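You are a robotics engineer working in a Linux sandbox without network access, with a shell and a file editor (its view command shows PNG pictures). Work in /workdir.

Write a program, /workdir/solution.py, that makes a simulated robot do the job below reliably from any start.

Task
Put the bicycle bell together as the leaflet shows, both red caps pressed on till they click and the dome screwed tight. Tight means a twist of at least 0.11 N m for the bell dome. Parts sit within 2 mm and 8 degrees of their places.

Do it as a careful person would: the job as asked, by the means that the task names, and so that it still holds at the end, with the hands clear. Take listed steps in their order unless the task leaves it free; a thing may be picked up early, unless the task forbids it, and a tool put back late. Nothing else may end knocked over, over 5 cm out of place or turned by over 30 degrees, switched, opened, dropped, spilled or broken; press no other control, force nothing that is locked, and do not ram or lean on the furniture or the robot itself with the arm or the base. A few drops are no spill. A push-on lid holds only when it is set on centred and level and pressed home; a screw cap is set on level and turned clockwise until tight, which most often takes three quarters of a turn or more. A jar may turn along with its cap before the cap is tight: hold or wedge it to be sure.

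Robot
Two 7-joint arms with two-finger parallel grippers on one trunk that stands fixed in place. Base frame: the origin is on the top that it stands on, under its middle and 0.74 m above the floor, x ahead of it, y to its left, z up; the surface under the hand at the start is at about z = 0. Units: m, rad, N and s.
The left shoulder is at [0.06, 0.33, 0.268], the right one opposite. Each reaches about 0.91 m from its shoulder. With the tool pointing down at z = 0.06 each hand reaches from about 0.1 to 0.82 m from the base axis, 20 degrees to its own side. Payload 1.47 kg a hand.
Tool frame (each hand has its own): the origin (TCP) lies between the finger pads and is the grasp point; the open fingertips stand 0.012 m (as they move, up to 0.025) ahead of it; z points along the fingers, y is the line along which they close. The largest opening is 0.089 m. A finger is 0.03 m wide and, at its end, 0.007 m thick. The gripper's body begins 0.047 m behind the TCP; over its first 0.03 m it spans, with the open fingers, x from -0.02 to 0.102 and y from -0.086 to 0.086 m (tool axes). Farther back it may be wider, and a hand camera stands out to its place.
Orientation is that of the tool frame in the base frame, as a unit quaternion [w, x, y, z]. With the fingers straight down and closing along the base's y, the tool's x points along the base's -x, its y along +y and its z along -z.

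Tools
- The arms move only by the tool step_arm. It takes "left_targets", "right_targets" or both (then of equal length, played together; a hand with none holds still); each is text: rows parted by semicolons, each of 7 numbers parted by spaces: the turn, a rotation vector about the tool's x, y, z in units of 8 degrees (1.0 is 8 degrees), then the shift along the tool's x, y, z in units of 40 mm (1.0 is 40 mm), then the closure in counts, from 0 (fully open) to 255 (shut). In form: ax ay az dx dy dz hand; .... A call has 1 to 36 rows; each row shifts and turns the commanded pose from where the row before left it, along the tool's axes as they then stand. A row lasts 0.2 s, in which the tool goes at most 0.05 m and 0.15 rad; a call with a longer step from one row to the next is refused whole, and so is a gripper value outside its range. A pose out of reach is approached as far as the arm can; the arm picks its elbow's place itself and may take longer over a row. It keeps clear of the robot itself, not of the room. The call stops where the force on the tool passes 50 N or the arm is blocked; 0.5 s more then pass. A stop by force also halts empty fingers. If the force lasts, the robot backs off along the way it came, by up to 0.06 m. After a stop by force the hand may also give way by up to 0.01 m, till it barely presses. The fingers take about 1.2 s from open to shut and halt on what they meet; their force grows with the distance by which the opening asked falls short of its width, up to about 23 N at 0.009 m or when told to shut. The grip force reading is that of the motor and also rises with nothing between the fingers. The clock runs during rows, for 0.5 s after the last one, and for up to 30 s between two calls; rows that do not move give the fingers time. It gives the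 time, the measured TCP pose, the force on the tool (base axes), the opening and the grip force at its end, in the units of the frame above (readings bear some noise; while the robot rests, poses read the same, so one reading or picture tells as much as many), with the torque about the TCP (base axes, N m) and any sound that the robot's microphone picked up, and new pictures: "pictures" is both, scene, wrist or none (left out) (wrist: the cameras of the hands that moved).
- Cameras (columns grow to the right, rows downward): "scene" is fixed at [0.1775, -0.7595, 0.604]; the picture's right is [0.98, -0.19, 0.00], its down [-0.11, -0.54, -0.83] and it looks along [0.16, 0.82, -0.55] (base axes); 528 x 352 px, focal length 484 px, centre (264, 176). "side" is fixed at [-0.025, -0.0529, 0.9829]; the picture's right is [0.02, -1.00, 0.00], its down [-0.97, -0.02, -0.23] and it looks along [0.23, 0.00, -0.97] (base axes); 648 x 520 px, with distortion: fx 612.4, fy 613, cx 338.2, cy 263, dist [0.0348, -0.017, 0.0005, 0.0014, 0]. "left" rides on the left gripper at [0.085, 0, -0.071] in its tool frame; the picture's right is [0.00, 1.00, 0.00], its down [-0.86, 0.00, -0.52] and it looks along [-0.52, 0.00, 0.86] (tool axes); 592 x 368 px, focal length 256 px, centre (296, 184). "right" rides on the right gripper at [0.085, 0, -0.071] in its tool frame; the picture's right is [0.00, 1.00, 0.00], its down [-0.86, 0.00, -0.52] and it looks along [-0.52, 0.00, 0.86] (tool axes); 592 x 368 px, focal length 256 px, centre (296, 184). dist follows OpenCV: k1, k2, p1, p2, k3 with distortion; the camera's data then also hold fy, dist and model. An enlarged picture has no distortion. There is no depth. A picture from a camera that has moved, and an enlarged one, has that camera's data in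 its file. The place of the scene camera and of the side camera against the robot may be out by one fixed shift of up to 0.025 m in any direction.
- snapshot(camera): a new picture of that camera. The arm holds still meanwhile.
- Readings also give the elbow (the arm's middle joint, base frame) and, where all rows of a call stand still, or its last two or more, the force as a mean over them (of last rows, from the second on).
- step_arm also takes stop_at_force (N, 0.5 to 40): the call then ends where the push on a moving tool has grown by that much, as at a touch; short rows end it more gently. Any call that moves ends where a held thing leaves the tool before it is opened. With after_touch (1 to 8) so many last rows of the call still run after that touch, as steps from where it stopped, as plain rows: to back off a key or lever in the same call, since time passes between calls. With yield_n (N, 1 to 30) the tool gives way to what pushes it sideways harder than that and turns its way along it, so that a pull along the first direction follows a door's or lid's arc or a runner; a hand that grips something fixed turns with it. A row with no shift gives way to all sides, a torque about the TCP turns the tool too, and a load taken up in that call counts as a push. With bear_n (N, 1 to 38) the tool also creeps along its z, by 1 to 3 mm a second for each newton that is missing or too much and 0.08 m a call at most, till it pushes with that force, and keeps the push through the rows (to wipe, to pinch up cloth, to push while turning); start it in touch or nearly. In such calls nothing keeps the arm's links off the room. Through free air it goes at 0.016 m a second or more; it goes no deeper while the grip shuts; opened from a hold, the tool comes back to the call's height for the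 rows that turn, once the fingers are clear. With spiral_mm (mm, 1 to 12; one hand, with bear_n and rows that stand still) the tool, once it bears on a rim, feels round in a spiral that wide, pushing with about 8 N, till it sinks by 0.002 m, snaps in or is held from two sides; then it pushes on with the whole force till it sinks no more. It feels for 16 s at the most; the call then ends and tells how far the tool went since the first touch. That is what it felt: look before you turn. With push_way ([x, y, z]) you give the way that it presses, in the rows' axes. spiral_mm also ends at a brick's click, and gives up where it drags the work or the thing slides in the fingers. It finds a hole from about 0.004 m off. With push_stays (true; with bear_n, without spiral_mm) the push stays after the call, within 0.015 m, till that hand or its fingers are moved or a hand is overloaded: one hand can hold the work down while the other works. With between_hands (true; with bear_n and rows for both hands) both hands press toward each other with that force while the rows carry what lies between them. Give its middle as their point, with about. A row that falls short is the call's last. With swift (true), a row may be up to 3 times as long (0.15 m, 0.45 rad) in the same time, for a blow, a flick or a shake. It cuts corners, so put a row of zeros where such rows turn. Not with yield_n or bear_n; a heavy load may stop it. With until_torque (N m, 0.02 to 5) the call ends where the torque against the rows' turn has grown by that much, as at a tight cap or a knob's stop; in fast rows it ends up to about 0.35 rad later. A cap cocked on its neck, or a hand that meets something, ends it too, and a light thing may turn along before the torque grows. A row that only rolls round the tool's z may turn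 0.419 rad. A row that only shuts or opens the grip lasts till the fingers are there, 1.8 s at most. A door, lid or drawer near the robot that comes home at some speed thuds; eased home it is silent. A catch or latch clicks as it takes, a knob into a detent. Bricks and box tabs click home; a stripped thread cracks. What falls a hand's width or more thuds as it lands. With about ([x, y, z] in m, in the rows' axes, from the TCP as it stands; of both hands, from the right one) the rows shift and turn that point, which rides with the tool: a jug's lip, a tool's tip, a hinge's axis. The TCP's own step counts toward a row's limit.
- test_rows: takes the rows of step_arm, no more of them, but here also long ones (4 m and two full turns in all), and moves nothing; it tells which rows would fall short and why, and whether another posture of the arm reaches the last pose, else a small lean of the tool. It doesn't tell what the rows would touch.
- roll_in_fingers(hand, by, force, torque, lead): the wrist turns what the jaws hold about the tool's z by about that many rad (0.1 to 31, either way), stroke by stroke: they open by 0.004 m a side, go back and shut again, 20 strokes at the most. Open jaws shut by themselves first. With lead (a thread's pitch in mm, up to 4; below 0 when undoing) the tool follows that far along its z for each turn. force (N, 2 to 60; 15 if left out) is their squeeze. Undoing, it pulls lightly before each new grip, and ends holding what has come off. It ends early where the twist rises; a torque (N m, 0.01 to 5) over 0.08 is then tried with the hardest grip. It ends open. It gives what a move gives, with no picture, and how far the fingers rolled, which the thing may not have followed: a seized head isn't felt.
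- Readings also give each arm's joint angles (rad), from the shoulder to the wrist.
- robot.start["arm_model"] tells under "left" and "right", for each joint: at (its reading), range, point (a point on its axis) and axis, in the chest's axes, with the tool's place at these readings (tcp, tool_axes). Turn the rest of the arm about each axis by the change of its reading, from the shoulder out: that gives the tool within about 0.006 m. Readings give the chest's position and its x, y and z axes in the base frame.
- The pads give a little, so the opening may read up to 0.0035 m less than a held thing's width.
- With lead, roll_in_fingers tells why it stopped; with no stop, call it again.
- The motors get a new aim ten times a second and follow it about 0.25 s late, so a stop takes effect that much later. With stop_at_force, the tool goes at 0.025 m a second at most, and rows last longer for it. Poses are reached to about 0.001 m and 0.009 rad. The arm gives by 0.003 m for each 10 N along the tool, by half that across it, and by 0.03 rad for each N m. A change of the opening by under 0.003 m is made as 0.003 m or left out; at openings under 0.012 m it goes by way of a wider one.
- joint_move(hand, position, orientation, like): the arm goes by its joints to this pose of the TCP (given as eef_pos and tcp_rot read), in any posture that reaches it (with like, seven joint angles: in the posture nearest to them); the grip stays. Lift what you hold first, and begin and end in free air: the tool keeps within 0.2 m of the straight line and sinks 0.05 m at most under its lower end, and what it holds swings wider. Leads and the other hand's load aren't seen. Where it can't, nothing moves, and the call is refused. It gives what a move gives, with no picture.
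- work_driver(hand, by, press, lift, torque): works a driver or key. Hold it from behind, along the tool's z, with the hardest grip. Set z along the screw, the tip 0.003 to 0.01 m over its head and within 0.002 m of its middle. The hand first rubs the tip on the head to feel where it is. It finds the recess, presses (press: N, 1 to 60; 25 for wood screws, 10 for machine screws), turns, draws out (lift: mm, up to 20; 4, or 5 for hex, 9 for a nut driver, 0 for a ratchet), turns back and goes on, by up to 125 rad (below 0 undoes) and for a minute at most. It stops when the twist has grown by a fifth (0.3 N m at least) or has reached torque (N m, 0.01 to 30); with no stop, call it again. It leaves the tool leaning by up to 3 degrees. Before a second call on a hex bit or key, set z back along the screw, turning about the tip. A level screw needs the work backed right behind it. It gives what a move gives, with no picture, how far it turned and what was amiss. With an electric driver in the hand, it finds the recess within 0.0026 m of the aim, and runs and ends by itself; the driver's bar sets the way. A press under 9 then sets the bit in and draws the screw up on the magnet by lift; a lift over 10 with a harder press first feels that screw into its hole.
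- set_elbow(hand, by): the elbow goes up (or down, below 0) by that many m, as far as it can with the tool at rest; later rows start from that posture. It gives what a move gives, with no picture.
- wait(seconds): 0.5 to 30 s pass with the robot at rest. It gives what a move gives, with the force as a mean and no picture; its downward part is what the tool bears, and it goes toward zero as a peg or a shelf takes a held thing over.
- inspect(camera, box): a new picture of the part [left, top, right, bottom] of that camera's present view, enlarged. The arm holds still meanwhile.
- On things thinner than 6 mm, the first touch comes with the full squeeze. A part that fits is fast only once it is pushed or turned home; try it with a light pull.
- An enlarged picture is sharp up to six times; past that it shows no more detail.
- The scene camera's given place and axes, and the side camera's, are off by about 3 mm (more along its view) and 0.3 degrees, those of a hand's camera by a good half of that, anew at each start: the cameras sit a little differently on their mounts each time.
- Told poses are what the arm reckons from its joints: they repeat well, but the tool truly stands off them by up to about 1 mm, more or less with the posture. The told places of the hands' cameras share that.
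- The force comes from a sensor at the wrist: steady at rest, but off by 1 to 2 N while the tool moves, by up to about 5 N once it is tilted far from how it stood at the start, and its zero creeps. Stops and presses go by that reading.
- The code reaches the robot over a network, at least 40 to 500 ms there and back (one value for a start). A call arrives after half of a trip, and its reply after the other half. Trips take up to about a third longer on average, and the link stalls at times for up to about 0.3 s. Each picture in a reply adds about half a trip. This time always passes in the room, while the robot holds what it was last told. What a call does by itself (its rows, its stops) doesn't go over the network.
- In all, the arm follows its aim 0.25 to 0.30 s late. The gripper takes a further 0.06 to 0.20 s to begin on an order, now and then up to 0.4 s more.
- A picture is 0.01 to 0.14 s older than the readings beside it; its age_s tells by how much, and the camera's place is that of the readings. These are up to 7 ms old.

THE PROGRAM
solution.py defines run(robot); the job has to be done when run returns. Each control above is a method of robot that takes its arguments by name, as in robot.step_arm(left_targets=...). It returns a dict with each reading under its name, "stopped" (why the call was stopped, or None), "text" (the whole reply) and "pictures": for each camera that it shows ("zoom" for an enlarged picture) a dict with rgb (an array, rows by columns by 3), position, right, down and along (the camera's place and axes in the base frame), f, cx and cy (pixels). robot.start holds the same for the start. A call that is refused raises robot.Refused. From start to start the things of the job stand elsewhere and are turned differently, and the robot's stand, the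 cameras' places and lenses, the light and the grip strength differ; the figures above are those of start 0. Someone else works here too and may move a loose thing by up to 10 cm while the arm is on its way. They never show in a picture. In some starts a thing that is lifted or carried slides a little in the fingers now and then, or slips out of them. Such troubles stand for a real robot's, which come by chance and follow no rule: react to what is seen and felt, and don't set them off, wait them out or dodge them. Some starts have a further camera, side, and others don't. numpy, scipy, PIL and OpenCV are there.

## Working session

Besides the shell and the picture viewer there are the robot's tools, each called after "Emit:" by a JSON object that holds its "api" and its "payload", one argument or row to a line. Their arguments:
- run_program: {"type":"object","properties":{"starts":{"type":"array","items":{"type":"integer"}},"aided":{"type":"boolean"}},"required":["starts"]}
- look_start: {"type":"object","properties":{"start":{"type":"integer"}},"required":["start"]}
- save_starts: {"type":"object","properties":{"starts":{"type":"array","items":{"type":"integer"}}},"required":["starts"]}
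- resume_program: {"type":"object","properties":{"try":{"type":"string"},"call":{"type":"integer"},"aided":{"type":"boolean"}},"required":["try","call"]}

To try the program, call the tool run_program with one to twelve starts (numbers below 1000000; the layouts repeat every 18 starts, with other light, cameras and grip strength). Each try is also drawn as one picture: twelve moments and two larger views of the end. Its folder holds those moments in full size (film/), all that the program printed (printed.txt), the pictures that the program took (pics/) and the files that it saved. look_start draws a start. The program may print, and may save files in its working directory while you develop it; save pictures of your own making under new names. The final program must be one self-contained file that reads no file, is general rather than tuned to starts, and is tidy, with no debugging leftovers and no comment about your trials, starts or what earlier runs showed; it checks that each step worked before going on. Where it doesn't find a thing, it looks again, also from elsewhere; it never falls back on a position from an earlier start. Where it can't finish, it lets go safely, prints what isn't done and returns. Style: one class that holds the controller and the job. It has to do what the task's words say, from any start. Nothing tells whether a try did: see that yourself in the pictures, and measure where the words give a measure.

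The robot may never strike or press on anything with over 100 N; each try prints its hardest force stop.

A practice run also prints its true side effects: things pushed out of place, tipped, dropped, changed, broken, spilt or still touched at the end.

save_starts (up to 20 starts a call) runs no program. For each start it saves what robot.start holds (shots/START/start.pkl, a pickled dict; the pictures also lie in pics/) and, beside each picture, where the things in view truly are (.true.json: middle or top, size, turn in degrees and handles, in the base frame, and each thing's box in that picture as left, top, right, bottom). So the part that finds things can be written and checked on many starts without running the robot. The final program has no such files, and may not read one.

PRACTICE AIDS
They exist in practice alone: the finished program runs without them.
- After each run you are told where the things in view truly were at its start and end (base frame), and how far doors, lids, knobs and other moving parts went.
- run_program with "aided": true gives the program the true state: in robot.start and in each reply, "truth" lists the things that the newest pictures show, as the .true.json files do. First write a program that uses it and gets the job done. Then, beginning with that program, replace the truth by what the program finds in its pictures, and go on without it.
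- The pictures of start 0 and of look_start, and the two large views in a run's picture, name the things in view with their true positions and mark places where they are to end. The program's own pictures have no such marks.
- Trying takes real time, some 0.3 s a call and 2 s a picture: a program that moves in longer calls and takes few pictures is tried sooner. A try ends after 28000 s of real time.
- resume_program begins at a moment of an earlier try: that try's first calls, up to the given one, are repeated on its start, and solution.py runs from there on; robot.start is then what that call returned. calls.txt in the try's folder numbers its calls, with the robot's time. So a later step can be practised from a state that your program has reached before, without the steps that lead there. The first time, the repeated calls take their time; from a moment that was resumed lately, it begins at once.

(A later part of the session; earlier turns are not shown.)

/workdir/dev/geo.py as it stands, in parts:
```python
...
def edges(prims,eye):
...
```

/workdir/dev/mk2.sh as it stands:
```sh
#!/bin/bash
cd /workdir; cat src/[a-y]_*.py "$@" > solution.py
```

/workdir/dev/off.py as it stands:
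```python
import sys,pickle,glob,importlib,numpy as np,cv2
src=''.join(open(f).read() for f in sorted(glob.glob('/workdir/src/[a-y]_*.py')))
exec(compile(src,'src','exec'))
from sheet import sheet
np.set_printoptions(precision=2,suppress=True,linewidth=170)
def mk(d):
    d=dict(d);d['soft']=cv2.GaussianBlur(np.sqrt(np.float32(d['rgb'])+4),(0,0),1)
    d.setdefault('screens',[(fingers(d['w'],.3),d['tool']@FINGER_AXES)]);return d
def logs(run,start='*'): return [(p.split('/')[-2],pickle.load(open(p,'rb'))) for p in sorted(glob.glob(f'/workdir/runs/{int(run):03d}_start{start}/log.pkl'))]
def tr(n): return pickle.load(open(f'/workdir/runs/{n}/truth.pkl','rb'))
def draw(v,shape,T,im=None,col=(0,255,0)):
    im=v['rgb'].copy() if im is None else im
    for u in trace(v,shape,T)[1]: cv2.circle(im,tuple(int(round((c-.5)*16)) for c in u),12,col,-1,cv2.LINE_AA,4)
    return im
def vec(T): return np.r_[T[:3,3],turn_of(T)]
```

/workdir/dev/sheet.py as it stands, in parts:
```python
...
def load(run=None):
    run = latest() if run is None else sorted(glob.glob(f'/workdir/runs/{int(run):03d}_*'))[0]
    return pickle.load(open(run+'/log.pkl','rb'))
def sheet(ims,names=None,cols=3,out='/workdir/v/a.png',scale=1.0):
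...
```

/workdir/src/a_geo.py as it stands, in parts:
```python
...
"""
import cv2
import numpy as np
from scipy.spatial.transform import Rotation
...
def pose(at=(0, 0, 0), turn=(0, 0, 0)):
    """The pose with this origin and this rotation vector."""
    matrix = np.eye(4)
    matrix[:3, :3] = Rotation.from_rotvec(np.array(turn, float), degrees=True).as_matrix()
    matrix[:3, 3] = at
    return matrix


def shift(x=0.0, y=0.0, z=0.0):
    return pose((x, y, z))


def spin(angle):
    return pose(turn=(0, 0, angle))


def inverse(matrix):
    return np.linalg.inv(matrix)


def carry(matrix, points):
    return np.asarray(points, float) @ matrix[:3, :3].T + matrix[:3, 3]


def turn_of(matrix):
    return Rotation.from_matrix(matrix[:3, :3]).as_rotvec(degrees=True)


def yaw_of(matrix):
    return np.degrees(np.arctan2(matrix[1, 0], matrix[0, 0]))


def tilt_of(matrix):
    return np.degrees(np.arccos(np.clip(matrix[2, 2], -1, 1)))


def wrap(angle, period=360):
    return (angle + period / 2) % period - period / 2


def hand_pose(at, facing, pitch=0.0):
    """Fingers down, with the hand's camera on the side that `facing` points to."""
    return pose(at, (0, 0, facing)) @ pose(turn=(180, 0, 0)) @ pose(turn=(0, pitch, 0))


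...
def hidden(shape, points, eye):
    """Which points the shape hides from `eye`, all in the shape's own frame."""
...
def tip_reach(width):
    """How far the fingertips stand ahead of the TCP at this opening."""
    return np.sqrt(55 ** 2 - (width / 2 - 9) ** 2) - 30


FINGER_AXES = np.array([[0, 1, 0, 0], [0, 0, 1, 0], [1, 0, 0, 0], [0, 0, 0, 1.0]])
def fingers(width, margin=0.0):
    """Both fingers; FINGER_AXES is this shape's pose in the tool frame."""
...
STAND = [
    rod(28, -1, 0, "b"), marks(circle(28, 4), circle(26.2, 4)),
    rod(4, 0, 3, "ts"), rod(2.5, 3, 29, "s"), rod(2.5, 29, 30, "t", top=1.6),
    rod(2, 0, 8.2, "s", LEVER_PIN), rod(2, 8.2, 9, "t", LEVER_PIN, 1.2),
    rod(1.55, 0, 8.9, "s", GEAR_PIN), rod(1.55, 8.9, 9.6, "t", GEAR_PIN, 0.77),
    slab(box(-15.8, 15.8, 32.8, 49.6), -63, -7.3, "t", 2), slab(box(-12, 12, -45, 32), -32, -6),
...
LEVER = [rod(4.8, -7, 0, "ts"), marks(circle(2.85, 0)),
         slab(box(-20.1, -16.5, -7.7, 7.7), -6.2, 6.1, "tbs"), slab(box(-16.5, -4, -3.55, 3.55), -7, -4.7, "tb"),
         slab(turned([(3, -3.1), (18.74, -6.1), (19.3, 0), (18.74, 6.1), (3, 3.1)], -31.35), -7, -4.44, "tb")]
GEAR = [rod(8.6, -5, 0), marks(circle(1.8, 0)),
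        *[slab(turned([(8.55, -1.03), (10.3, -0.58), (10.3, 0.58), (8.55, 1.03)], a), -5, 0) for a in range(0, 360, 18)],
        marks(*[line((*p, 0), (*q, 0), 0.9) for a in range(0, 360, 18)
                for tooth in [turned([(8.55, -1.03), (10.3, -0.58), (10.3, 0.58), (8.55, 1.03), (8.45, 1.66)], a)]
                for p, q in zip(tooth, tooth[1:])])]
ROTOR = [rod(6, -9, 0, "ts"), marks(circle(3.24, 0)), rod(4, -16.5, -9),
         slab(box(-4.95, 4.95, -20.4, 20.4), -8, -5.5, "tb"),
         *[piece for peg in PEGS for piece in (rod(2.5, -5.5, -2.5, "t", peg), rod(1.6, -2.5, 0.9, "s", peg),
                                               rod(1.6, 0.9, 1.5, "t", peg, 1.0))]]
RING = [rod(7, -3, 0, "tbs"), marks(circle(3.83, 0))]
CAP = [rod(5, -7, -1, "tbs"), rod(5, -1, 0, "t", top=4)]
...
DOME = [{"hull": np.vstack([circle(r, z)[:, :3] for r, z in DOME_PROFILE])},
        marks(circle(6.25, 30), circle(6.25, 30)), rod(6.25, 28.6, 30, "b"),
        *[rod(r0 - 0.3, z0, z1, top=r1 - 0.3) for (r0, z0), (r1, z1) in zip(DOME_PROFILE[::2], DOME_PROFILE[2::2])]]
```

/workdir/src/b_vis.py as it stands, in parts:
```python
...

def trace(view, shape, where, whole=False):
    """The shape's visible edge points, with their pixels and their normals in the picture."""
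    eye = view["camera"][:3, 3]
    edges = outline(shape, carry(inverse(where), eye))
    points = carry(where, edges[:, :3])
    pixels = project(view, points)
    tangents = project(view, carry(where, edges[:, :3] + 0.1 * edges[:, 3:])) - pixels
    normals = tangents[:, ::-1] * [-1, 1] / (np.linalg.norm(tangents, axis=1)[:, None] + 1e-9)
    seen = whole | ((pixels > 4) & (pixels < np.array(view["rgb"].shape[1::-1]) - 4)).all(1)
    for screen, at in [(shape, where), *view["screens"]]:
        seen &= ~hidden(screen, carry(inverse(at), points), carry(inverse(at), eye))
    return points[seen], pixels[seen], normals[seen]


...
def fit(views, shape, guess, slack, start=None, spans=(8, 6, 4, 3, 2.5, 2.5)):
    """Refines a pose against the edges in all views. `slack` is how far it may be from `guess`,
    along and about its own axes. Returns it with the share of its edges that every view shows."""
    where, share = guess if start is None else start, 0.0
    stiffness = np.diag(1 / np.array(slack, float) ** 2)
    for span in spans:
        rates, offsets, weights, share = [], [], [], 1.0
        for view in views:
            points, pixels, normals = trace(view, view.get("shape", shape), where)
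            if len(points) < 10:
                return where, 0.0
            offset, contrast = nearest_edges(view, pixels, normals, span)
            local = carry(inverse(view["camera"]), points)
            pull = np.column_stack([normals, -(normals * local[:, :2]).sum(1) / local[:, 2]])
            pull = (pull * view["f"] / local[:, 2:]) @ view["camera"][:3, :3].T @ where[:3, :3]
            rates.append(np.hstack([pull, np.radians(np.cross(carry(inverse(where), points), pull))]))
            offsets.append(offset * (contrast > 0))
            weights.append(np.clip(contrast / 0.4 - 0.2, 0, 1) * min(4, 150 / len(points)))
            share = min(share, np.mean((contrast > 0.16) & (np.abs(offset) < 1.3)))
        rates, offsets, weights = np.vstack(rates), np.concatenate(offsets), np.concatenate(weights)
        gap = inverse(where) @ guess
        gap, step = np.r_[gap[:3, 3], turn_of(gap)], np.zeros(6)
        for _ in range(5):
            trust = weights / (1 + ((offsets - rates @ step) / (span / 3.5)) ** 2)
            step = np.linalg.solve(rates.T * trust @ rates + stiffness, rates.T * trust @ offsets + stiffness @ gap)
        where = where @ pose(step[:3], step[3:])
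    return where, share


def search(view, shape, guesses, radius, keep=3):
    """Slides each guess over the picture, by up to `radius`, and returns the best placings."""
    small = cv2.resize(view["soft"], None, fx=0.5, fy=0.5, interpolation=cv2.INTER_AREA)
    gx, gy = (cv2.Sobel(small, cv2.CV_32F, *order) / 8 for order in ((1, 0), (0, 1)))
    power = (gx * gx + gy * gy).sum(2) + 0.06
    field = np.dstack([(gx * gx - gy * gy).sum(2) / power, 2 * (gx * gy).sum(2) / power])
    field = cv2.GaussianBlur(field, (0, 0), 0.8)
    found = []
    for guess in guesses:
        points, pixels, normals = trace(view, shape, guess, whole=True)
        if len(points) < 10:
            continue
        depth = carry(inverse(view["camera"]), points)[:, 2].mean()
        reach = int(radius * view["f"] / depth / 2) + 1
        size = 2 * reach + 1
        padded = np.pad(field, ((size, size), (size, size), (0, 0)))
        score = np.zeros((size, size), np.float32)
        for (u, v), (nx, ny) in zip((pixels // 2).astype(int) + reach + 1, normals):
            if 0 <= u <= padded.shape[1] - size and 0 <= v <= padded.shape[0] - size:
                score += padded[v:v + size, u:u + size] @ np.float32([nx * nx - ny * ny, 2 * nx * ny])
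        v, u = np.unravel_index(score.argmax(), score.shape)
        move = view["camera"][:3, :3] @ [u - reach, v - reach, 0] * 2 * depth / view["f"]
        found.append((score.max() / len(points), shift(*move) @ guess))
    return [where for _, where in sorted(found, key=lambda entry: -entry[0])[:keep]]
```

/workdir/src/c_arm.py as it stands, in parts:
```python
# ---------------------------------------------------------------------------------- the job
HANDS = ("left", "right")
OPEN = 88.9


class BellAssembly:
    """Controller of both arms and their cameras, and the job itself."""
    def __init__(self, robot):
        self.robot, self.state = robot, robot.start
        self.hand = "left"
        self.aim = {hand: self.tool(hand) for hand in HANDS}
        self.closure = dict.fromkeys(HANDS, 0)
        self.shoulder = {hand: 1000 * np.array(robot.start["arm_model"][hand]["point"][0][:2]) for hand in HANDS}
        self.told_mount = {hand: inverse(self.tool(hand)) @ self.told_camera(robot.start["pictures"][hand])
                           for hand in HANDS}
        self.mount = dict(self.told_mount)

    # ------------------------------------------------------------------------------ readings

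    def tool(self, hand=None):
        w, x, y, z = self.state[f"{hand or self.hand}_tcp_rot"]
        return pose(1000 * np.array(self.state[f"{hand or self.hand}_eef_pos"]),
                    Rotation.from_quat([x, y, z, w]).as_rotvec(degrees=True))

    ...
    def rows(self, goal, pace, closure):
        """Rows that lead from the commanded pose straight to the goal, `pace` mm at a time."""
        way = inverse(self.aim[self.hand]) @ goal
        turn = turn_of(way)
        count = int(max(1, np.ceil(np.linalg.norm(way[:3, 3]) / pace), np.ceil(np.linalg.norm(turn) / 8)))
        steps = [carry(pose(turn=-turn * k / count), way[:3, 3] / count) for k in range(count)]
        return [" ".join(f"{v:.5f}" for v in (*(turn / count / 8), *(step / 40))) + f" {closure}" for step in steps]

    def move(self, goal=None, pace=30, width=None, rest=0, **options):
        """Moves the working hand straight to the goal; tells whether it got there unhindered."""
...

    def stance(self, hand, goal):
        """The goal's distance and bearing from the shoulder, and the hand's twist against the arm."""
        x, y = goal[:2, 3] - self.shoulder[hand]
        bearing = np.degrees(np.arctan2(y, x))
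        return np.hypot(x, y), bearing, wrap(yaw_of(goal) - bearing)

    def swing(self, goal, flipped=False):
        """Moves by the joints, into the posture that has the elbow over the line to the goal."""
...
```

View /workdir/v/a.png

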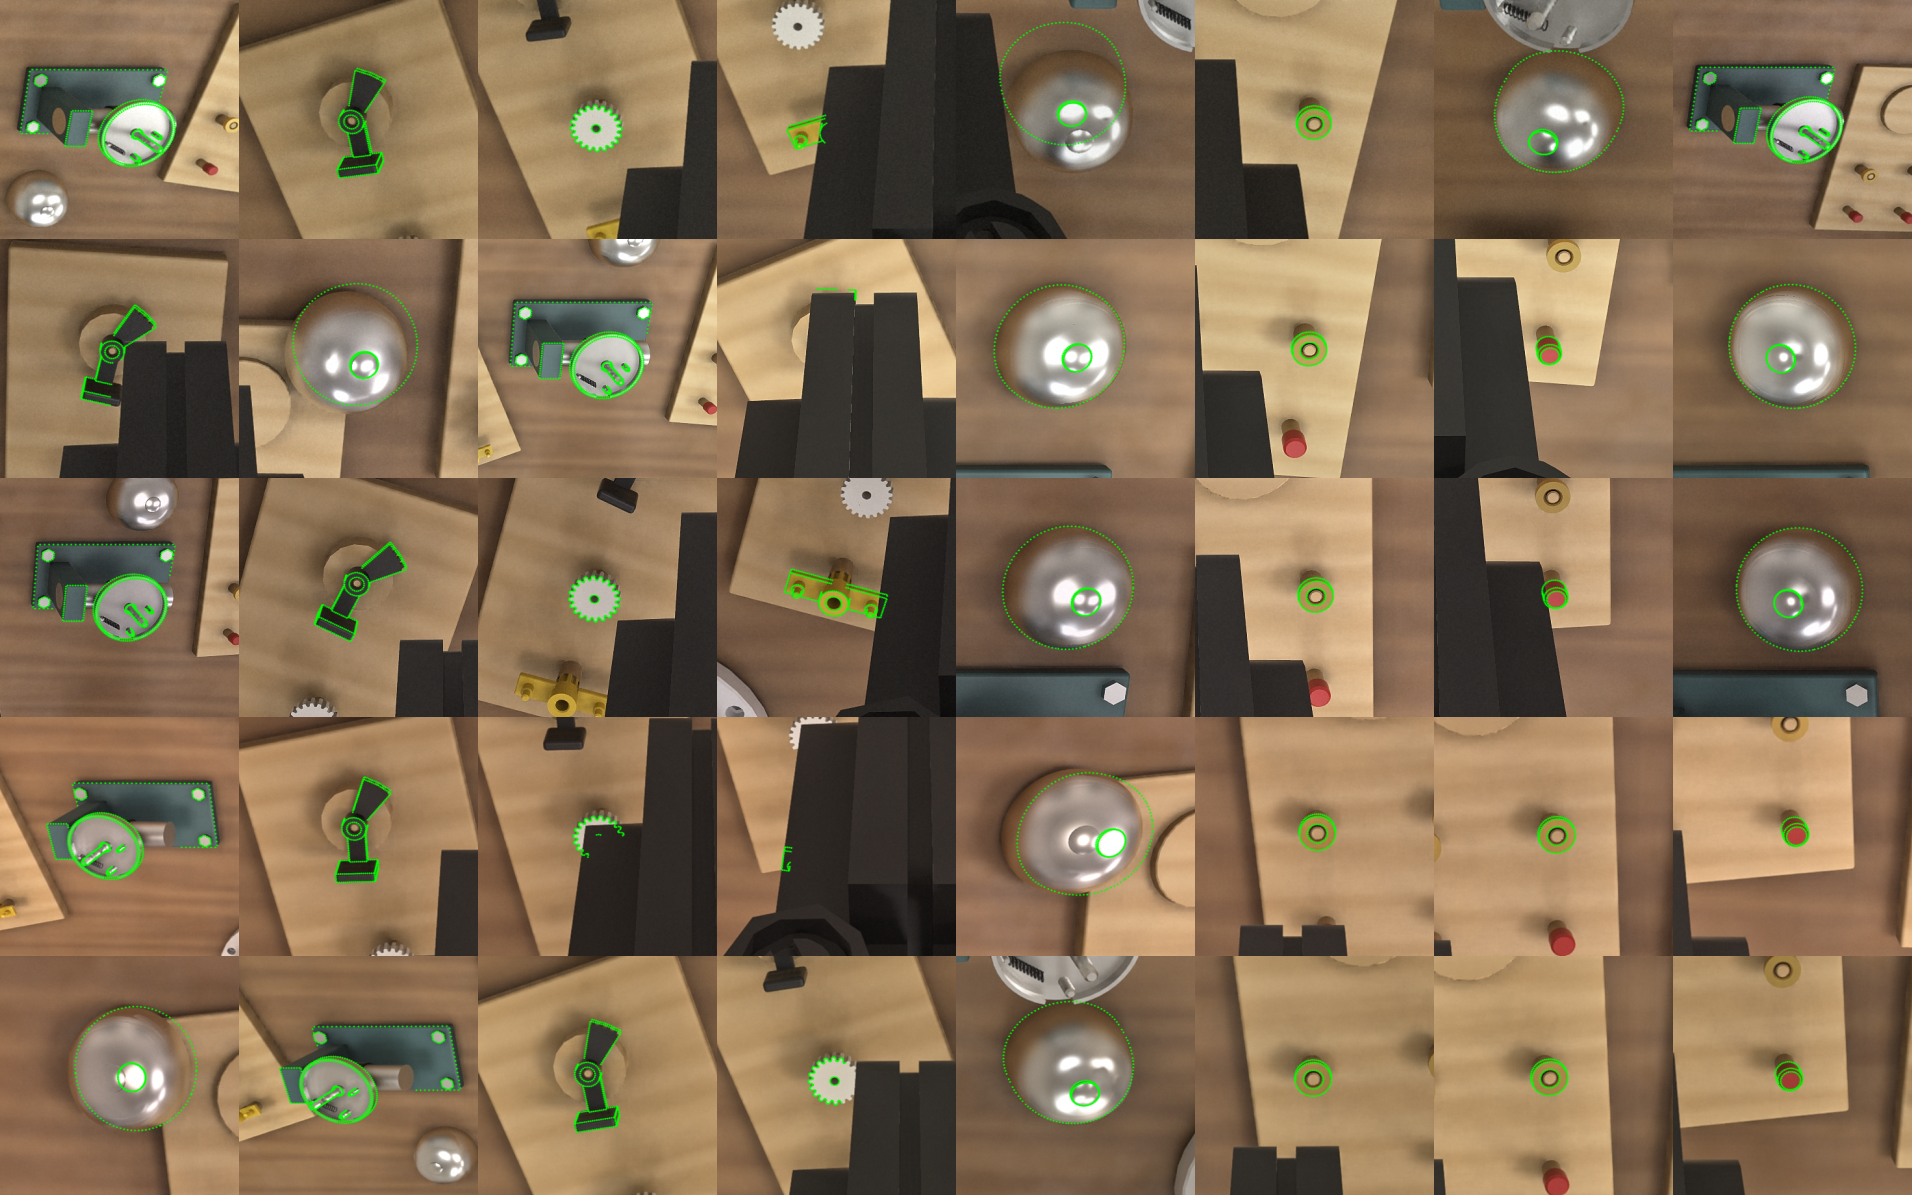

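```bash
cd /workdir; cat > dev/x3.py <<'E'
def run(robot):
    b=BellAssembly(robot)
    def q(): return np.degrees(b.state[b.hand+'_joint angles']).round().astype(int).tolist()
    for h,y in(('right',-400),('left',330)):
        b.hand=h
        b.move(shift(z=max(0,400-b.tool()[2,3]))@b.tool())
        b.swing(hand_pose((330,y,480),0))
    b.hand='left';b.move(width=30)
    for fl in (False,True):
        b.swing(hand_pose((330,330,300),90),fl);print('flip',fl,q())
        for (x,y,z,f) in [(197,441,105,90),(224,354,46,90),(224,354,46,0),(223,319,46,-90),(130,455,36,60),(130,455,36,150),(144,460,36,150)]:
            ok=b.swing(hand_pose((x,y,170),f),fl);q0=q()
            t=robot.test_rows(left_targets='; '.join(b.rows(hand_pose((x,y,z),f),1000,0)))['text']
            t='ok' if 'fall short' not in t else t[t.find('fall short')+10:][:110]
            zz=max(z,75 if z<100 else 140)
            r=b.move(hand_pose((x,y,zz),f))
            print((x,y,z,f),ok,q0,t,r,q(),(b.tool()[:3,3]-(x,y,zz)).round(1))
            b.move(hand_pose((x,y,170),f))
E
dev/mk2.sh dev/x3.py
```

```text
(no output)
```

Emit:
{"api": "run_program", "payload": {
  "starts": [13]
}}

```text
start 13: the program ran to its end; ended at 104 s after 63 calls; force stops 0; side effects: none; picture: runs/012_start13/film.png
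truly, at the start (base frame, m): thumb lever middle [0.293, 0.657, 0.027], turned -71.0 degrees; white gear middle [0.234, 0.639, 0.025], turned -71.0 degrees; yellow striker rotor middle [0.188, 0.624, 0.029], turned -71.0 degrees; brass striker ring middle [0.27, 0.359, 0.024], turned -84.0 degrees; brass striker ring middle [0.276, 0.307, 0.024], turned -84.0 degrees; red peg cap middle [0.224, 0.354, 0.024], turned -84.0 degrees; red peg cap middle [0.23, 0.302, 0.024], turned -84.0 degrees; bell dome middle [0.13, 0.455, 0.015], turned -179.0 degrees; cassette leaflet middle [0.504, -0.07, 0.133], turned -90.0 degrees; red knurled ring middle [0.293, 0.098, 0.026], turned -90.0 degrees; rusty sprocket middle [0.293, 0.178, 0.026], turned -90.0 degrees; new silver sprocket middle [0.217, 0.062, 0.026], turned -90.0 degrees; sprocket board middle [0.255, 0.138, 0.014], turned -90.0 degrees; gold sprocket middle [0.217, 0.138, 0.026], turned -90.0 degrees; black sprocket middle [0.217, 0.214, 0.026], turned -90.0 degrees; gear board middle [0.245, 0.643, 0.014], turned -71.0 degrees
truly, at the end (base frame, m): thumb lever middle [0.293, 0.657, 0.027], turned -71.0 degrees; white gear middle [0.234, 0.639, 0.025], turned -71.0 degrees; yellow striker rotor middle [0.188, 0.624, 0.029], turned -71.0 degrees; brass striker ring middle [0.27, 0.359, 0.024], turned -84.0 degrees; brass striker ring middle [0.276, 0.307, 0.024], turned -84.0 degrees; red peg cap middle [0.224, 0.354, 0.024], turned -84.0 degrees; red peg cap middle [0.23, 0.302, 0.024], turned -84.0 degrees; bell dome middle [0.13, 0.455, 0.015], turned -179.0 degrees; dome board middle [0.289, 0.335, 0.013], turned -84.0 degrees; gear board middle [0.245, 0.643, 0.014], turned -71.0 degrees; black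 sprocket middle [0.217, 0.214, 0.026], turned -90.0 degrees; rusty sprocket middle [0.293, 0.178, 0.026], turned -90.0 degrees; gold sprocket middle [0.217, 0.138, 0.026], turned -90.0 degrees; sprocket board middle [0.255, 0.138, 0.014], turned -90.0 degrees; bell leaflet middle [0.534, 0.539, 0.133], turned -100.0 degrees; red knurled ring middle [0.293, 0.098, 0.026], turned -90.0 degrees
nd (1 is at the shoulder); short by 0.011 m and 0.0 rad; another posture of True [34, -95, -67, 181, -67, 95, 35] [-0.1 -0.8 -0.7]
(223, 319, 46, -90) True [5, -72, -1, 173, -1, 79, -85] : row 1 (row 1: joint 2, 4 at its end (1 is at the shoulder); short by 0.015 m and 0.0 rad; another posture of True [48, -102, -69, 181, -69, 101, -41] [-0.2 -0.6  0.1]
it found no way there; nothing moved
(130, 455, 36, 60) False [62, -96, -41, 169, -43, 105, -36] : row 9, 10, 11, 13, 15 (row 9: joint 2, 4 at its end (1 is at the shoulder); short by 0.005 m and 0.052 rad;  False [12, -116, -52, 181, -52, 115, 17] [ 35.2 -49.   36.6]
it found no way there; nothing moved
(130, 455, 36, 150) False [8, -113, -45, 178, -46, 114, 31] : row 6, 8, 10, 12, 15 (row 6: joint 2, 4 at its end (1 is at the shoulder); short by 0.008 m and 0.14 rad; an False [-7, -116, -59, 181, -59, 115, 94] [ 10.8 -11.4  24.6]
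(144, 460, 36, 150) True [-57, -76, 0, 174, 0, 82, 93] : row 1 (row 1: joint 2, 4 at its end (1 is at the shoulder); short by 0.041 m and 0.0 rad; another posture of True [-10, -116, -73, 181, -72, 115, 142] [0.9 1.  1.1]
flip True [44, -14, -35, 117, 171, -75, -78]
(197, 441, 105, 90) True [-22, -24, -12, 150, 174, -54, -120] ok True [-21, -21, -13, 153, 174, -48, -120] [-0.4 -0.2 -0.5]
(224, 354, 46, 90) True [7, -27, -10, 152, 174, -54, -89] ok True [9, -13, -14, 159, 175, -33, -91] [-0.1 -0.1 -0.7]
(224, 354, 46, 0) True [2, -72, -10, 173, -9, 79, 1] : row 1 (row 1: joint 2, 4 at its end (1 is at the shoulder); short by 0.011 m and 0.0 rad; another posture of True [34, -96, -67, 181, -67, 95, 35] [ 0.1 -0.3 -0.2]
(223, 319, 46, -90) True [23, -28, -14, 152, 173, -55, 106] ok True [24, -13, -17, 160, 173, -34, 103] [-0.1  0.  -0.9]
(130, 455, 36, 60) True [-52, -81, -8, 175, -8, 86, 7] : row 1 (row 1: joint 2, 4 at its end (1 is at the shoulder); short by 0.057 m and 0.0 rad; another posture of False [-14, -116, -62, 181, -61, 115, 48] [ 0.7  0.6 19.6]
it found no way there; nothing moved
(130, 455, 36, 150) False [-5, -101, -37, 171, -39, 108, 50] : row 8, 9, 10, 11, 12 (row 8: joint 2, 4 at its end (1 is at the shoulder); short by 0.013 m and 0.14 rad; an False [-13, -116, -64, 181, -63, 116, 124] [ 1.   1.4 17.1]
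it found no way there; nothing moved
(144, 460, 36, 150) False [-8, -99, -37, 171, -38, 106, 137] : row 1 (row 1: joint 2, 4 at its end (1 is at the shoulder); short by 0.046 m and 0.0 rad; another posture of True [-10, -116, -73, 181, -72, 116, 141] [0.5 1.  1.1]
```

```bash
cd /workdir; head -4 runs/012_start13/printed.txt | cut -c1-300; python3 - <<'E'
import sys;sys.path.insert(0,'/workdir/dev')
from sheet import *
import glob
ims=[];nm=[]
for f in sorted(glob.glob('/workdir/runs/012_start13/film/*'))[3:12:3]:
    ims.append(cv2.resize(cv2.imread(f)[...,::-1],(592,400)));nm.append(f[-20:])
for n in (10,13,14,28,31,32):
    S=pickle.load(open(f'/workdir/shots/{n}/start.pkl','rb'))
    ims.append(S['pictures']['scene']['rgb']);nm.append(f'{n}')
sheet(ims,nm,cols=3,scale=0.9)
E
```

```text
flip False [-1, -42, 1, 140, 1, 81, 89]
(197, 441, 105, 90) True [-39, -67, 0, 172, 0, 75, 51] ok True [-39, -66, 0, 177, 0, 70, 51] [-0.3  0.  -0.2]
(224, 354, 46, 90) True [-9, -71, 1, 173, 1, 78, 81] : row 1 (row 1: joint 2, 4 at its end (1 is at the shoulder); short by 0.011 m and 0.0 rad; another posture of True [34, -96, -67, 181, -67, 95, 125] [ 0.1 -0.2 -0.1]
(224, 354, 46, 0) True [-8, -71, 0, 173, 0, 78, -8] : row 1 (row 1: joint 2, 4 at its end (1 is at the shoulder); short by 0.011 m and 0.0 rad; another posture of True [34, -95, -67, 181, -67, 95, 35] [-0.1 -0.8 -0.7]
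```

View /workdir/v/a.png

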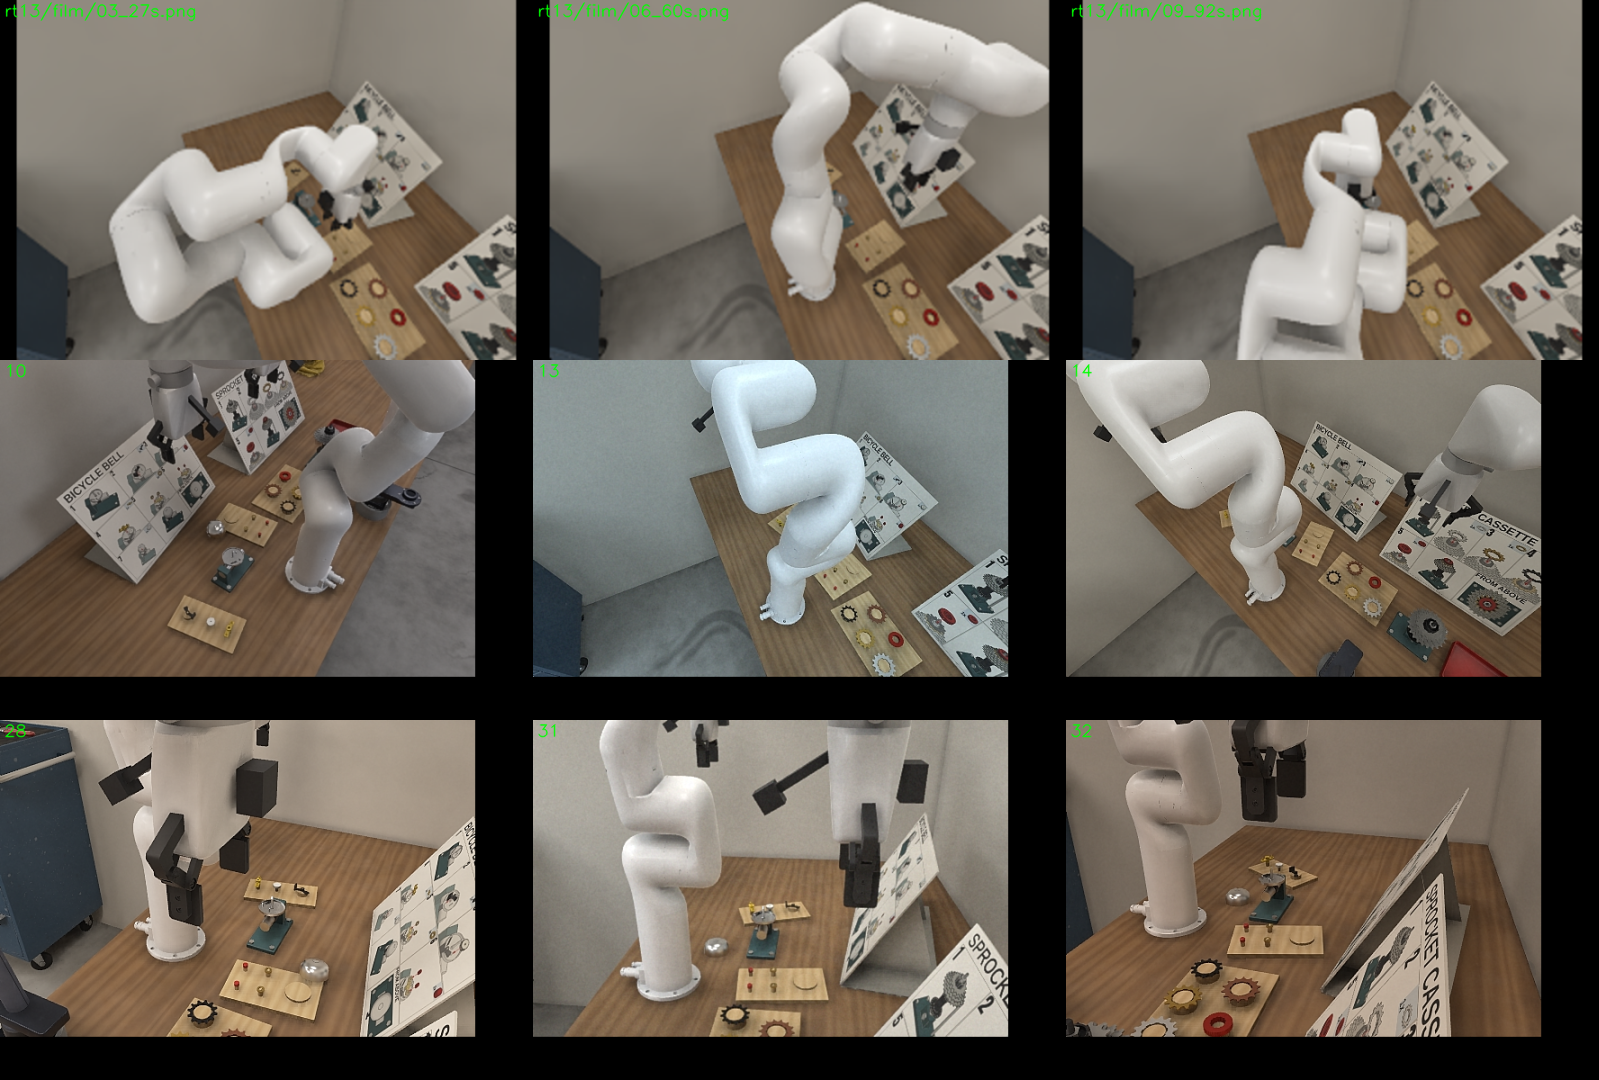

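```bash
cd /workdir/src; python3 - <<'E'
s=open('b_vis.py').read()
s=s.replace('''    """The shape's visible edge points, with their pixels and their normals in the picture."""''','''    """The shape's visible edge points, their pixels and normals, and how many it could show."""''')
s=s.replace('''    seen = whole | ((pixels > 4) & (pixels < np.array(view["rgb"].shape[1::-1]) - 4)).all(1)
    for screen, at in [(shape, where), *view["screens"]]:
        seen &= ~hidden(screen, carry(inverse(at), points), carry(inverse(at), eye))
    return points[seen], pixels[seen], normals[seen]
''','''    facing = ~hidden(shape, edges[:, :3], carry(inverse(where), eye))
    framed = ((pixels > 4) & (pixels < np.array(view["rgb"].shape[1::-1]) - 4)).all(1)
    seen = facing & (framed | whole) & ~screened(view, points)
    return points[seen], pixels[seen], normals[seen], facing.sum()
''')
s=s.replace('''def trace(view''','''def screened(view, points):
    covered = np.zeros(len(points), bool)
    for shape, where in view["screens"]:
        covered |= hidden(shape, carry(inverse(where), points), carry(inverse(where), view["camera"][:3, 3]))
    return covered


def trace(view''')
s=s.replace("points, pixels, normals = trace(view, view.get","points, pixels, normals, total = trace(view, view.get")
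s=s.replace("share = min(share, np.mean((contrast > 0.16) & (np.abs(offset) < 1.3)))","share = min(share, np.sum((contrast > 0.16) & (np.abs(offset) < 1.3)) / max(len(points), total / 2))")
s=s.replace("points, pixels, normals = trace(view, shape, guess, whole=True)","points, pixels, normals, _ = trace(view, shape, guess, whole=True)")
s+='''def sight(view, shape, guesses, radius, slack):
    """The best fit in one view, from guesses that may be up to `radius` off."""
    fits = [fit([view], shape, start, slack) for start in search(view, shape, guesses, radius)]
    return max(fits, key=lambda result: result[1], default=(guesses[0], 0.0))


def cross_sight(views, shape, poses, slack):
    """One fit to several views, begun where the rays through their single fits meet."""
    normal, target = 1e-4 * np.eye(3), 1e-4 * poses[-1][:3, 3]
    for view, where in zip(views, poses):
        ray = where[:3, 3] - view["camera"][:3, 3]
        across = np.eye(3) - np.outer(ray, ray) / (ray @ ray)
        normal, target = normal + across, target + across @ where[:3, 3]
    return fit(views, shape, pose(np.linalg.solve(normal, target), turn_of(poses[-1])), slack)


'''
open('b_vis.py','w').write(s)
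E
cat > b_xkin.py <<'E'
# ---------------------------------------------------------------------------------- arm and hand
HANDS = ("left", "right")
WRISTS = (0, 150, -150)
OPEN = 88.9


def arm_chain(arm, angles):
    """The tool's pose at these joint angles, and a point and the axis of every joint."""
    link, points, axes = shift(*arm["chest"]), [], []
    for point, axis, change in zip(arm["point"], arm["axis"], angles - arm["at"]):
        points.append(carry(link, point))
        axes.append(link[:3, :3] @ axis)
        joint = np.eye(4)
        joint[:3, :3] = cv2.Rodrigues(axis * np.radians(change))[0]
        joint[:3, 3] = point - joint[:3, :3] @ point
        link = link @ joint
    return link @ arm["tool"], np.array(points), np.array(axes)


def joint_angles(arm, goal, wrist):
    """Joint angles that reach the goal with the forearm rolled by `wrist`, or None.
    Unrolled, the wrist lies between shoulder and hand; rolled over, the hand gets nearer the base."""
    x, y = goal[:2, 3] - arm["point"][0, :2]
    bearing, sense = np.degrees(np.arctan2(y, x)), np.sign(arm["axis"][0, 2])
    twist = sense * (bearing - yaw_of(goal))
    angles = np.array([sense * bearing, -20, 0, 130, 0, 70, twist], float)
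    if wrist:
        angles += [0.4 * wrist, -10, -0.4 * wrist, 20, wrist, -120, 180]
    free = [0, 1, 2, 3, 5, 6]
    for _ in range(40):
        tool, points, axes = arm_chain(arm, angles)
        error = np.r_[goal[:3, 3] - tool[:3, 3], 4 * turn_of(goal @ inverse(tool))]
        if np.linalg.norm(error) < 0.3:
            angles[[0, 2, 6]] = wrap(angles[[0, 2, 6]])
            return angles if np.all((angles > arm["range"][:, 0]) & (angles < arm["range"][:, 1])) else None
        rates = np.hstack([np.radians(np.cross(axes, tool[:3, 3] - points)), 4 * axes])[free]
        step = np.linalg.solve(rates @ rates.T + 0.02 * np.eye(6), rates @ error)
        angles[free] += step / max(1, np.abs(step).max() / 20)
    return None


def strain(arm, angles):
    """How awkward a posture is: joints near their ends, or the elbow out to the side."""
    if angles is None:
        return np.inf
    margins = np.minimum(angles - arm["range"][:, 0], arm["range"][:, 1] - angles)
    elbow = arm_chain(arm, angles)[1][3]
    return (np.sum(np.clip(1 - margins / [30, 20, 20, 8, 10, 10, 45], 0, 1) ** 2) * 4 + abs(angles[6]) / 300
            + max(0, abs(elbow[1]) - 370) / 30 + max(0, -elbow[0]) / 200 + 0.5 * bool(angles[4]))


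def hand_cloud(width):
    """Points on the underside of fingers, gripper body and camera, in the tool frame."""
    def sheet(x0, x1, y0, y1, z):
        xs, ys = np.linspace(x0, x1, int((x1 - x0) / 8) + 2), np.linspace(y0, y1, int((y1 - y0) / 8) + 2)
        return [(x, side * y, z) for x in xs for y in ys for side in (1, -1)]
    tip, inner = tip_reach(width), width / 2
    return np.array(sheet(-16, 16, inner, inner + 7, tip) + sheet(-8, 8, inner, inner + 13, tip - 8)
                    + sheet(-20, 20, inner, inner + 28, tip - 40) + sheet(-22, 22, 0, inner + 42, -47)
                    + sheet(20, 104, 0, 18, -50) + sheet(-55, 40, 0, 50, -75))


E
python3 - <<'E'
s=open('/workdir/src/c_arm.py').read()
s=s.replace('''HANDS = ("left", "right")
OPEN = 88.9
''','''TRAVEL = 190
ROBOT_POSTS = [(0, 0, 48, 900), (55, 0, 32, 100)]

# rest: height of the origin on its board or the table; patch: radii of its colour patch;
# period: its turn of symmetry; width, opening: jaws on it and round it; tips: where the
# fingertips hold it, above its origin; entry: how far it slides down its pin.
Kind = namedtuple("Kind", "shape rest patch period width opening tips entry")
KINDS = {"stand": Kind(STAND, 72, (50, 72), 360, 0, 0, 0, 0),
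         "lever": Kind(LEVER, 27, (15, 25), 360, 4, 16, 0.8, 9),
         "gear": Kind(GEAR, 29.5, (8, 14), 18, 19, 28, -4, 9.6),
         "rotor": Kind(ROTOR, 36.5, (12, 23), 180, 12, 21, -7.5, 27),
         "ring": Kind(RING, 25, (7, 11), 0, 14, 22, -5, 7),
         "cap": Kind(CAP, 27, (5, 10), 0, 10, 18, -5, 4),
         "dome": Kind(DOME, 0, (21, 33), 0, 57, 74, 10, 26)}
''')
a=s.index('        self.shoulder =');b=s.index('        self.told_mount')
s=s[:a]+'''        self.arms = {hand: self.read_arm(hand) for hand in HANDS}
'''+s[b:]
s=s.replace('''        self.mount = dict(self.told_mount)
''','''        self.mount = dict(self.told_mount)
        self.calibrated = set()
        self.known = {name: [] for name in KINDS}
        self.paper = np.zeros((0, 2))
        self.fitted = []
        self.held = None
''')
s=s.replace('''    def tool(self, hand=None):''','''    def read_arm(self, hand):
        model = self.robot.start["arm_model"][hand]
        axes = np.array(model["axis"])
        turn = Rotation.from_matrix(np.array(model["tool_axes"]).T).as_rotvec(degrees=True)
        return {"at": np.degrees(model["at"]), "range": np.degrees(model["range"]),
                "point": 1000 * np.array(model["point"]), "axis": axes / np.linalg.norm(axes, axis=1)[:, None],
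                "tool": pose(1000 * np.array(model["tcp"]), turn),
                "chest": 1000 * np.array(self.robot.start["chest position"])}

    def tool(self, hand=None):''')
s=s[:s.index('    def stance(')]
open('/workdir/src/c_arm.py','w').write(s)
s=open('/workdir/src/a_geo.py').read()
s=s.replace('import cv2\n','from collections import namedtuple\n\nimport cv2\n')
open('/workdir/src/a_geo.py','w').write(s)
E
cd ../dev; sed -i 's/for u in trace(v,shape,T)\[1\]/for u in trace(v,shape,T)[1]/' off.py; cat > t4.py <<'E'
from off import *
import time,types
S=pickle.load(open('/workdir/shots/13/start.pkl','rb'))
b=BellAssembly(types.SimpleNamespace(start=S))
for h,P in (('left',[(197,441,105,90),(235,440,190,90),(235,490,110,90),(235,370,200,90),(224,354,46,90),(224,354,190,90),(267,331,46,90),(130,455,30,150),(130,455,190,150),(130,455,30,-30),(235,-60,110,-90),(108,-227,46,0),(239,132,46,0)]),('right',[(235,-60,110,90),(167,109,50,90),(200,-179,46,90),(108,-227,46,-30),(331,186,46,90)])):
    for p in P:
        t=time.time();r=[joint_angles(b.arms[h],hand_pose(p[:3],p[3]),w) for w in WRISTS]
        print(h,p,*[f"{None if q is None else q.round().astype(int).tolist()} {strain(b.arms[h],q):.1f} |" for q in r],'%.3f'%(time.time()-t))
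E
python3 t4.py
```

```text
left (197, 441, 105, 90) None inf | [26, -29, -49, 158, 150, -46, -87] 2.3 | [-104, -29, 49, 158, -150, -46, -171] 4.4 | 0.003
left (235, 440, 190, 90) [-32, -57, 0, 166, 0, 72, 58] 0.8 | [40, -37, -48, 145, 150, -65, -78] 3.8 | [-104, -37, 48, 145, -150, -65, -166] 3.6 | 0.003
left (235, 490, 110, 90) [-42, -39, 0, 171, 0, 48, 48] 0.4 | [42, -22, -71, 146, 150, -46, -95] 2.9 | [-127, -22, 71, 146, -150, -46, -170] 4.1 | 0.003
left (235, 370, 200, 90) [-13, -66, 0, 167, 0, 79, 77] 1.2 | [58, -44, -42, 149, 150, -69, -54] 5.0 | [-84, -44, 42, 149, -150, -69, -152] 2.0 | 0.004
left (224, 354, 46, 90) None inf | [64, -17, -59, 162, 150, -30, -58] 1.8 | [-80, -17, 59, 162, -150, -30, -139] 1.1 | 0.004
left (224, 354, 190, 90) [-8, -71, 0, 170, 0, 81, 82] 1.3 | [61, -46, -40, 153, 150, -68, -47] 5.2 | [-78, -46, 40, 153, -150, -68, -149] 1.7 | 0.004
left (267, 331, 46, 90) None inf | [95, -15, -85, 154, 150, -31, -53] 1.5 | [-96, -15, 84, 154, -150, -31, -128] 0.9 | 0.004
left (130, 455, 30, 150) None inf | [7, -15, -54, 167, 150, -25, -48] 0.9 | [-129, -15, 54, 167, -150, -25, -133] 1.0 | 0.003
left (130, 455, 190, 150) [-61, -79, 0, 172, 0, 88, 89] 0.7 | [11, -52, -37, 157, 150, -72, -34] 2.3 | [-132, -52, 37, 157, -150, -72, -148] 1.6 | 0.004
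left (130, 455, 30, -30) None inf | [7, -15, -54, 167, 150, -25, 132] 1.2 | [-129, -15, 54, 167, -150, -25, 47] 0.7 | 0.004
left (235, -60, 110, -90) [66, 2, 0, 136, 0, 42, -24] 0.1 | None inf | [-82, -35, 133, 101, -150, -57, 130] 0.9 | 0.004
left (108, -227, 46, 0) [85, 31, 0, 107, 0, 42, 85] 0.3 | [-105, -67, -149, 48, 150, -71, -81] 0.8 | [-85, -67, 149, 48, -150, -71, -108] 0.9 | 0.006
left (239, 132, 46, 0) [48, -16, 0, 170, 0, 27, 48] 0.2 | [173, -18, -116, 142, 150, -34, -98] 4.4 | [-78, -18, 116, 142, -150, -34, -166] 3.7 | 0.004
right (235, -60, 110, 90) [57, -18, 0, 156, 0, 41, -33] 0.1 | None inf | [-63, -23, 108, 128, -150, -49, 115] 0.9 | 0.003
right (167, 109, 50, 90) [76, 14, 0, 132, 0, 34, -14] 0.0 | [-127, -42, -144, 96, 150, -52, -169] 4.1 | [-81, -42, 144, 96, -150, -52, 142] 1.2 | 0.004
right (200, -179, 46, 90) None inf | [142, -15, -84, 154, 150, -31, 175] 5.1 | [-48, -15, 84, 154, -150, -31, 99] 0.8 | 0.003
right (108, -227, 46, -30) None inf | [120, -25, -38, 173, 150, -31, -38] 1.3 | [9, -25, 37, 173, -150, -31, -132] 1.1 | 0.011
right (331, 186, 46, 90) [62, 35, 0, 100, 0, 45, -28] 0.1 | None inf | None inf | 0.018
```

```bash
cd /workdir/dev; cat > t5.py <<'E'
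from off import *
import time
def crisp(v,s,g):
    v=dict(v);v['soft']=g*(v['soft']-cv2.GaussianBlur(v['soft'],(0,0),s));return v
def calib(l):
    V=[mk(d) for d in l[:2]]
    for v in V: v['screens']=[];v['shape']=fingers(v['w'])
    g=V[0]['tool']@FINGER_AXES;s=search(V[1],V[1]['shape'],[g],5)[0]
    T,q=max([fit(V,None,g,(2,2,2,.2,.2,.05),s@shift(x=d),spans=(12,10,8,6,4,3,2.5,2.5)) for d in(-3,0,3)],key=lambda r:r[1])
    C=inverse(V[0]['tool'])@T@inverse(FINGER_AXES);return inverse(C)@V[0]['mount'],C,q
if __name__=='__main__':
  D=[]
  for n,l in logs(11):
    mount,C,q=calib(l);print(n,vec(C),round(q,2))
    t=[t for t in tr(n) if t['name']=='bell dome'][0]
    for d in l:
        if d['name']=='bell dome':
            v=mk(d);v['camera']=v['tool']@mount;D.append((v,np.r_[np.array(t['centre'][:2])*1e3,0],t['tilt']))
  for cfg in (None,(2,2),(3,1.5),(1.5,3)):
    O=[];s=''
    for v,p,tilt in D:
        w=crisp(v,*cfg) if cfg else v
        G=[shift(*p)]+[shift(*p)@shift(z=6)@spin(a)@pose(turn=(14,0,0)) for a in range(0,360,45)]
        T,q=sight(w,DOME,G,12,(5,5,2,4,4,.1))
        s+='%.1f/%.0f(%d)/%.2f '%(np.hypot(*(carry(T,(0,0,15))-p)[:2]),tilt_of(T),tilt,q)
        O.append(draw(v,DOME,T)[:,112:480])
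    print(cfg,s)
    if cfg==(2,2): sheet(O,cols=6,scale=.85)
E
python3 t5.py
```

```text
011_start109 [-1.38 -1.23  0.07  0.04  0.   -0.04] 0.7
011_start112 [-2.45 -0.71  2.94  0.17 -0.01  0.03] 0.73
011_start114 [ 0.83 -2.76  1.56  0.04 -0.   -0.21] 0.8
011_start117 [ 1.27  0.04  0.44  0.1  -0.   -0.05] 0.76
011_start118 [-0.15  0.23  0.64 -0.07 -0.    0.04] 0.77
011_start121 [-0.54 -0.66 -0.54  0.16 -0.   -0.21] 0.75
011_start123 [-1.24 -1.68  0.92  0.01 -0.01 -0.14] 0.74
011_start125 [-2.89 -2.89  2.49  0.03 -0.02  0.36] 0.78
None 2.5/0(0)/0.80 2.9/1(0)/0.70 0.8/11(14)/0.76 1.1/14(14)/0.84 0.2/2(0)/0.78 1.2/1(0)/0.83 0.6/1(0)/0.97 1.0/1(0)/0.83 5.1/13(14)/0.62 4.6/13(14)/0.48 2.1/2(0)/0.72 6.8/17(0)/0.41 13.1/7(0)/0.36 2.0/6(0)/0.59 3.0/1(0)/0.87 5.4/18(0)/0.48 
(2, 2) 2.5/0(0)/0.86 1.0/1(0)/0.75 1.0/11(14)/0.87 1.5/13(14)/0.92 0.8/0(0)/0.97 1.2/0(0)/0.86 1.0/0(0)/0.97 1.0/1(0)/0.93 1.4/15(14)/0.93 1.5/13(14)/0.64 3.4/4(0)/0.84 1.6/1(0)/0.79 1.4/0(0)/0.82 0.9/1(0)/0.87 3.0/1(0)/0.93 2.5/1(0)/0.80 
(3, 1.5) 2.6/0(0)/0.86 1.5/1(0)/0.74 1.2/13(14)/0.84 1.2/14(14)/0.90 1.1/1(0)/0.98 1.2/1(0)/0.86 1.0/0(0)/0.97 0.9/1(0)/0.90 1.3/15(14)/0.92 4.3/14(14)/0.56 3.3/4(0)/0.80 1.5/1(0)/0.79 1.4/0(0)/0.77 0.9/1(0)/0.85 3.0/1(0)/0.91 2.6/1(0)/0.80 
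(1.5, 3) 2.4/0(0)/0.87 1.9/1(0)/0.81 3.1/13(14)/0.86 1.7/13(14)/0.93 0.7/0(0)/0.99 1.2/0(0)/0.90 0.9/0(0)/0.98 1.1/0(0)/0.89 1.4/15(14)/0.96 1.5/13(14)/0.71 3.3/4(0)/0.86 1.7/1(0)/0.79 1.3/0(0)/0.84 0.9/1(0)/0.89 3.4/0(0)/0.94 3.1/1(0)/0.87 
```

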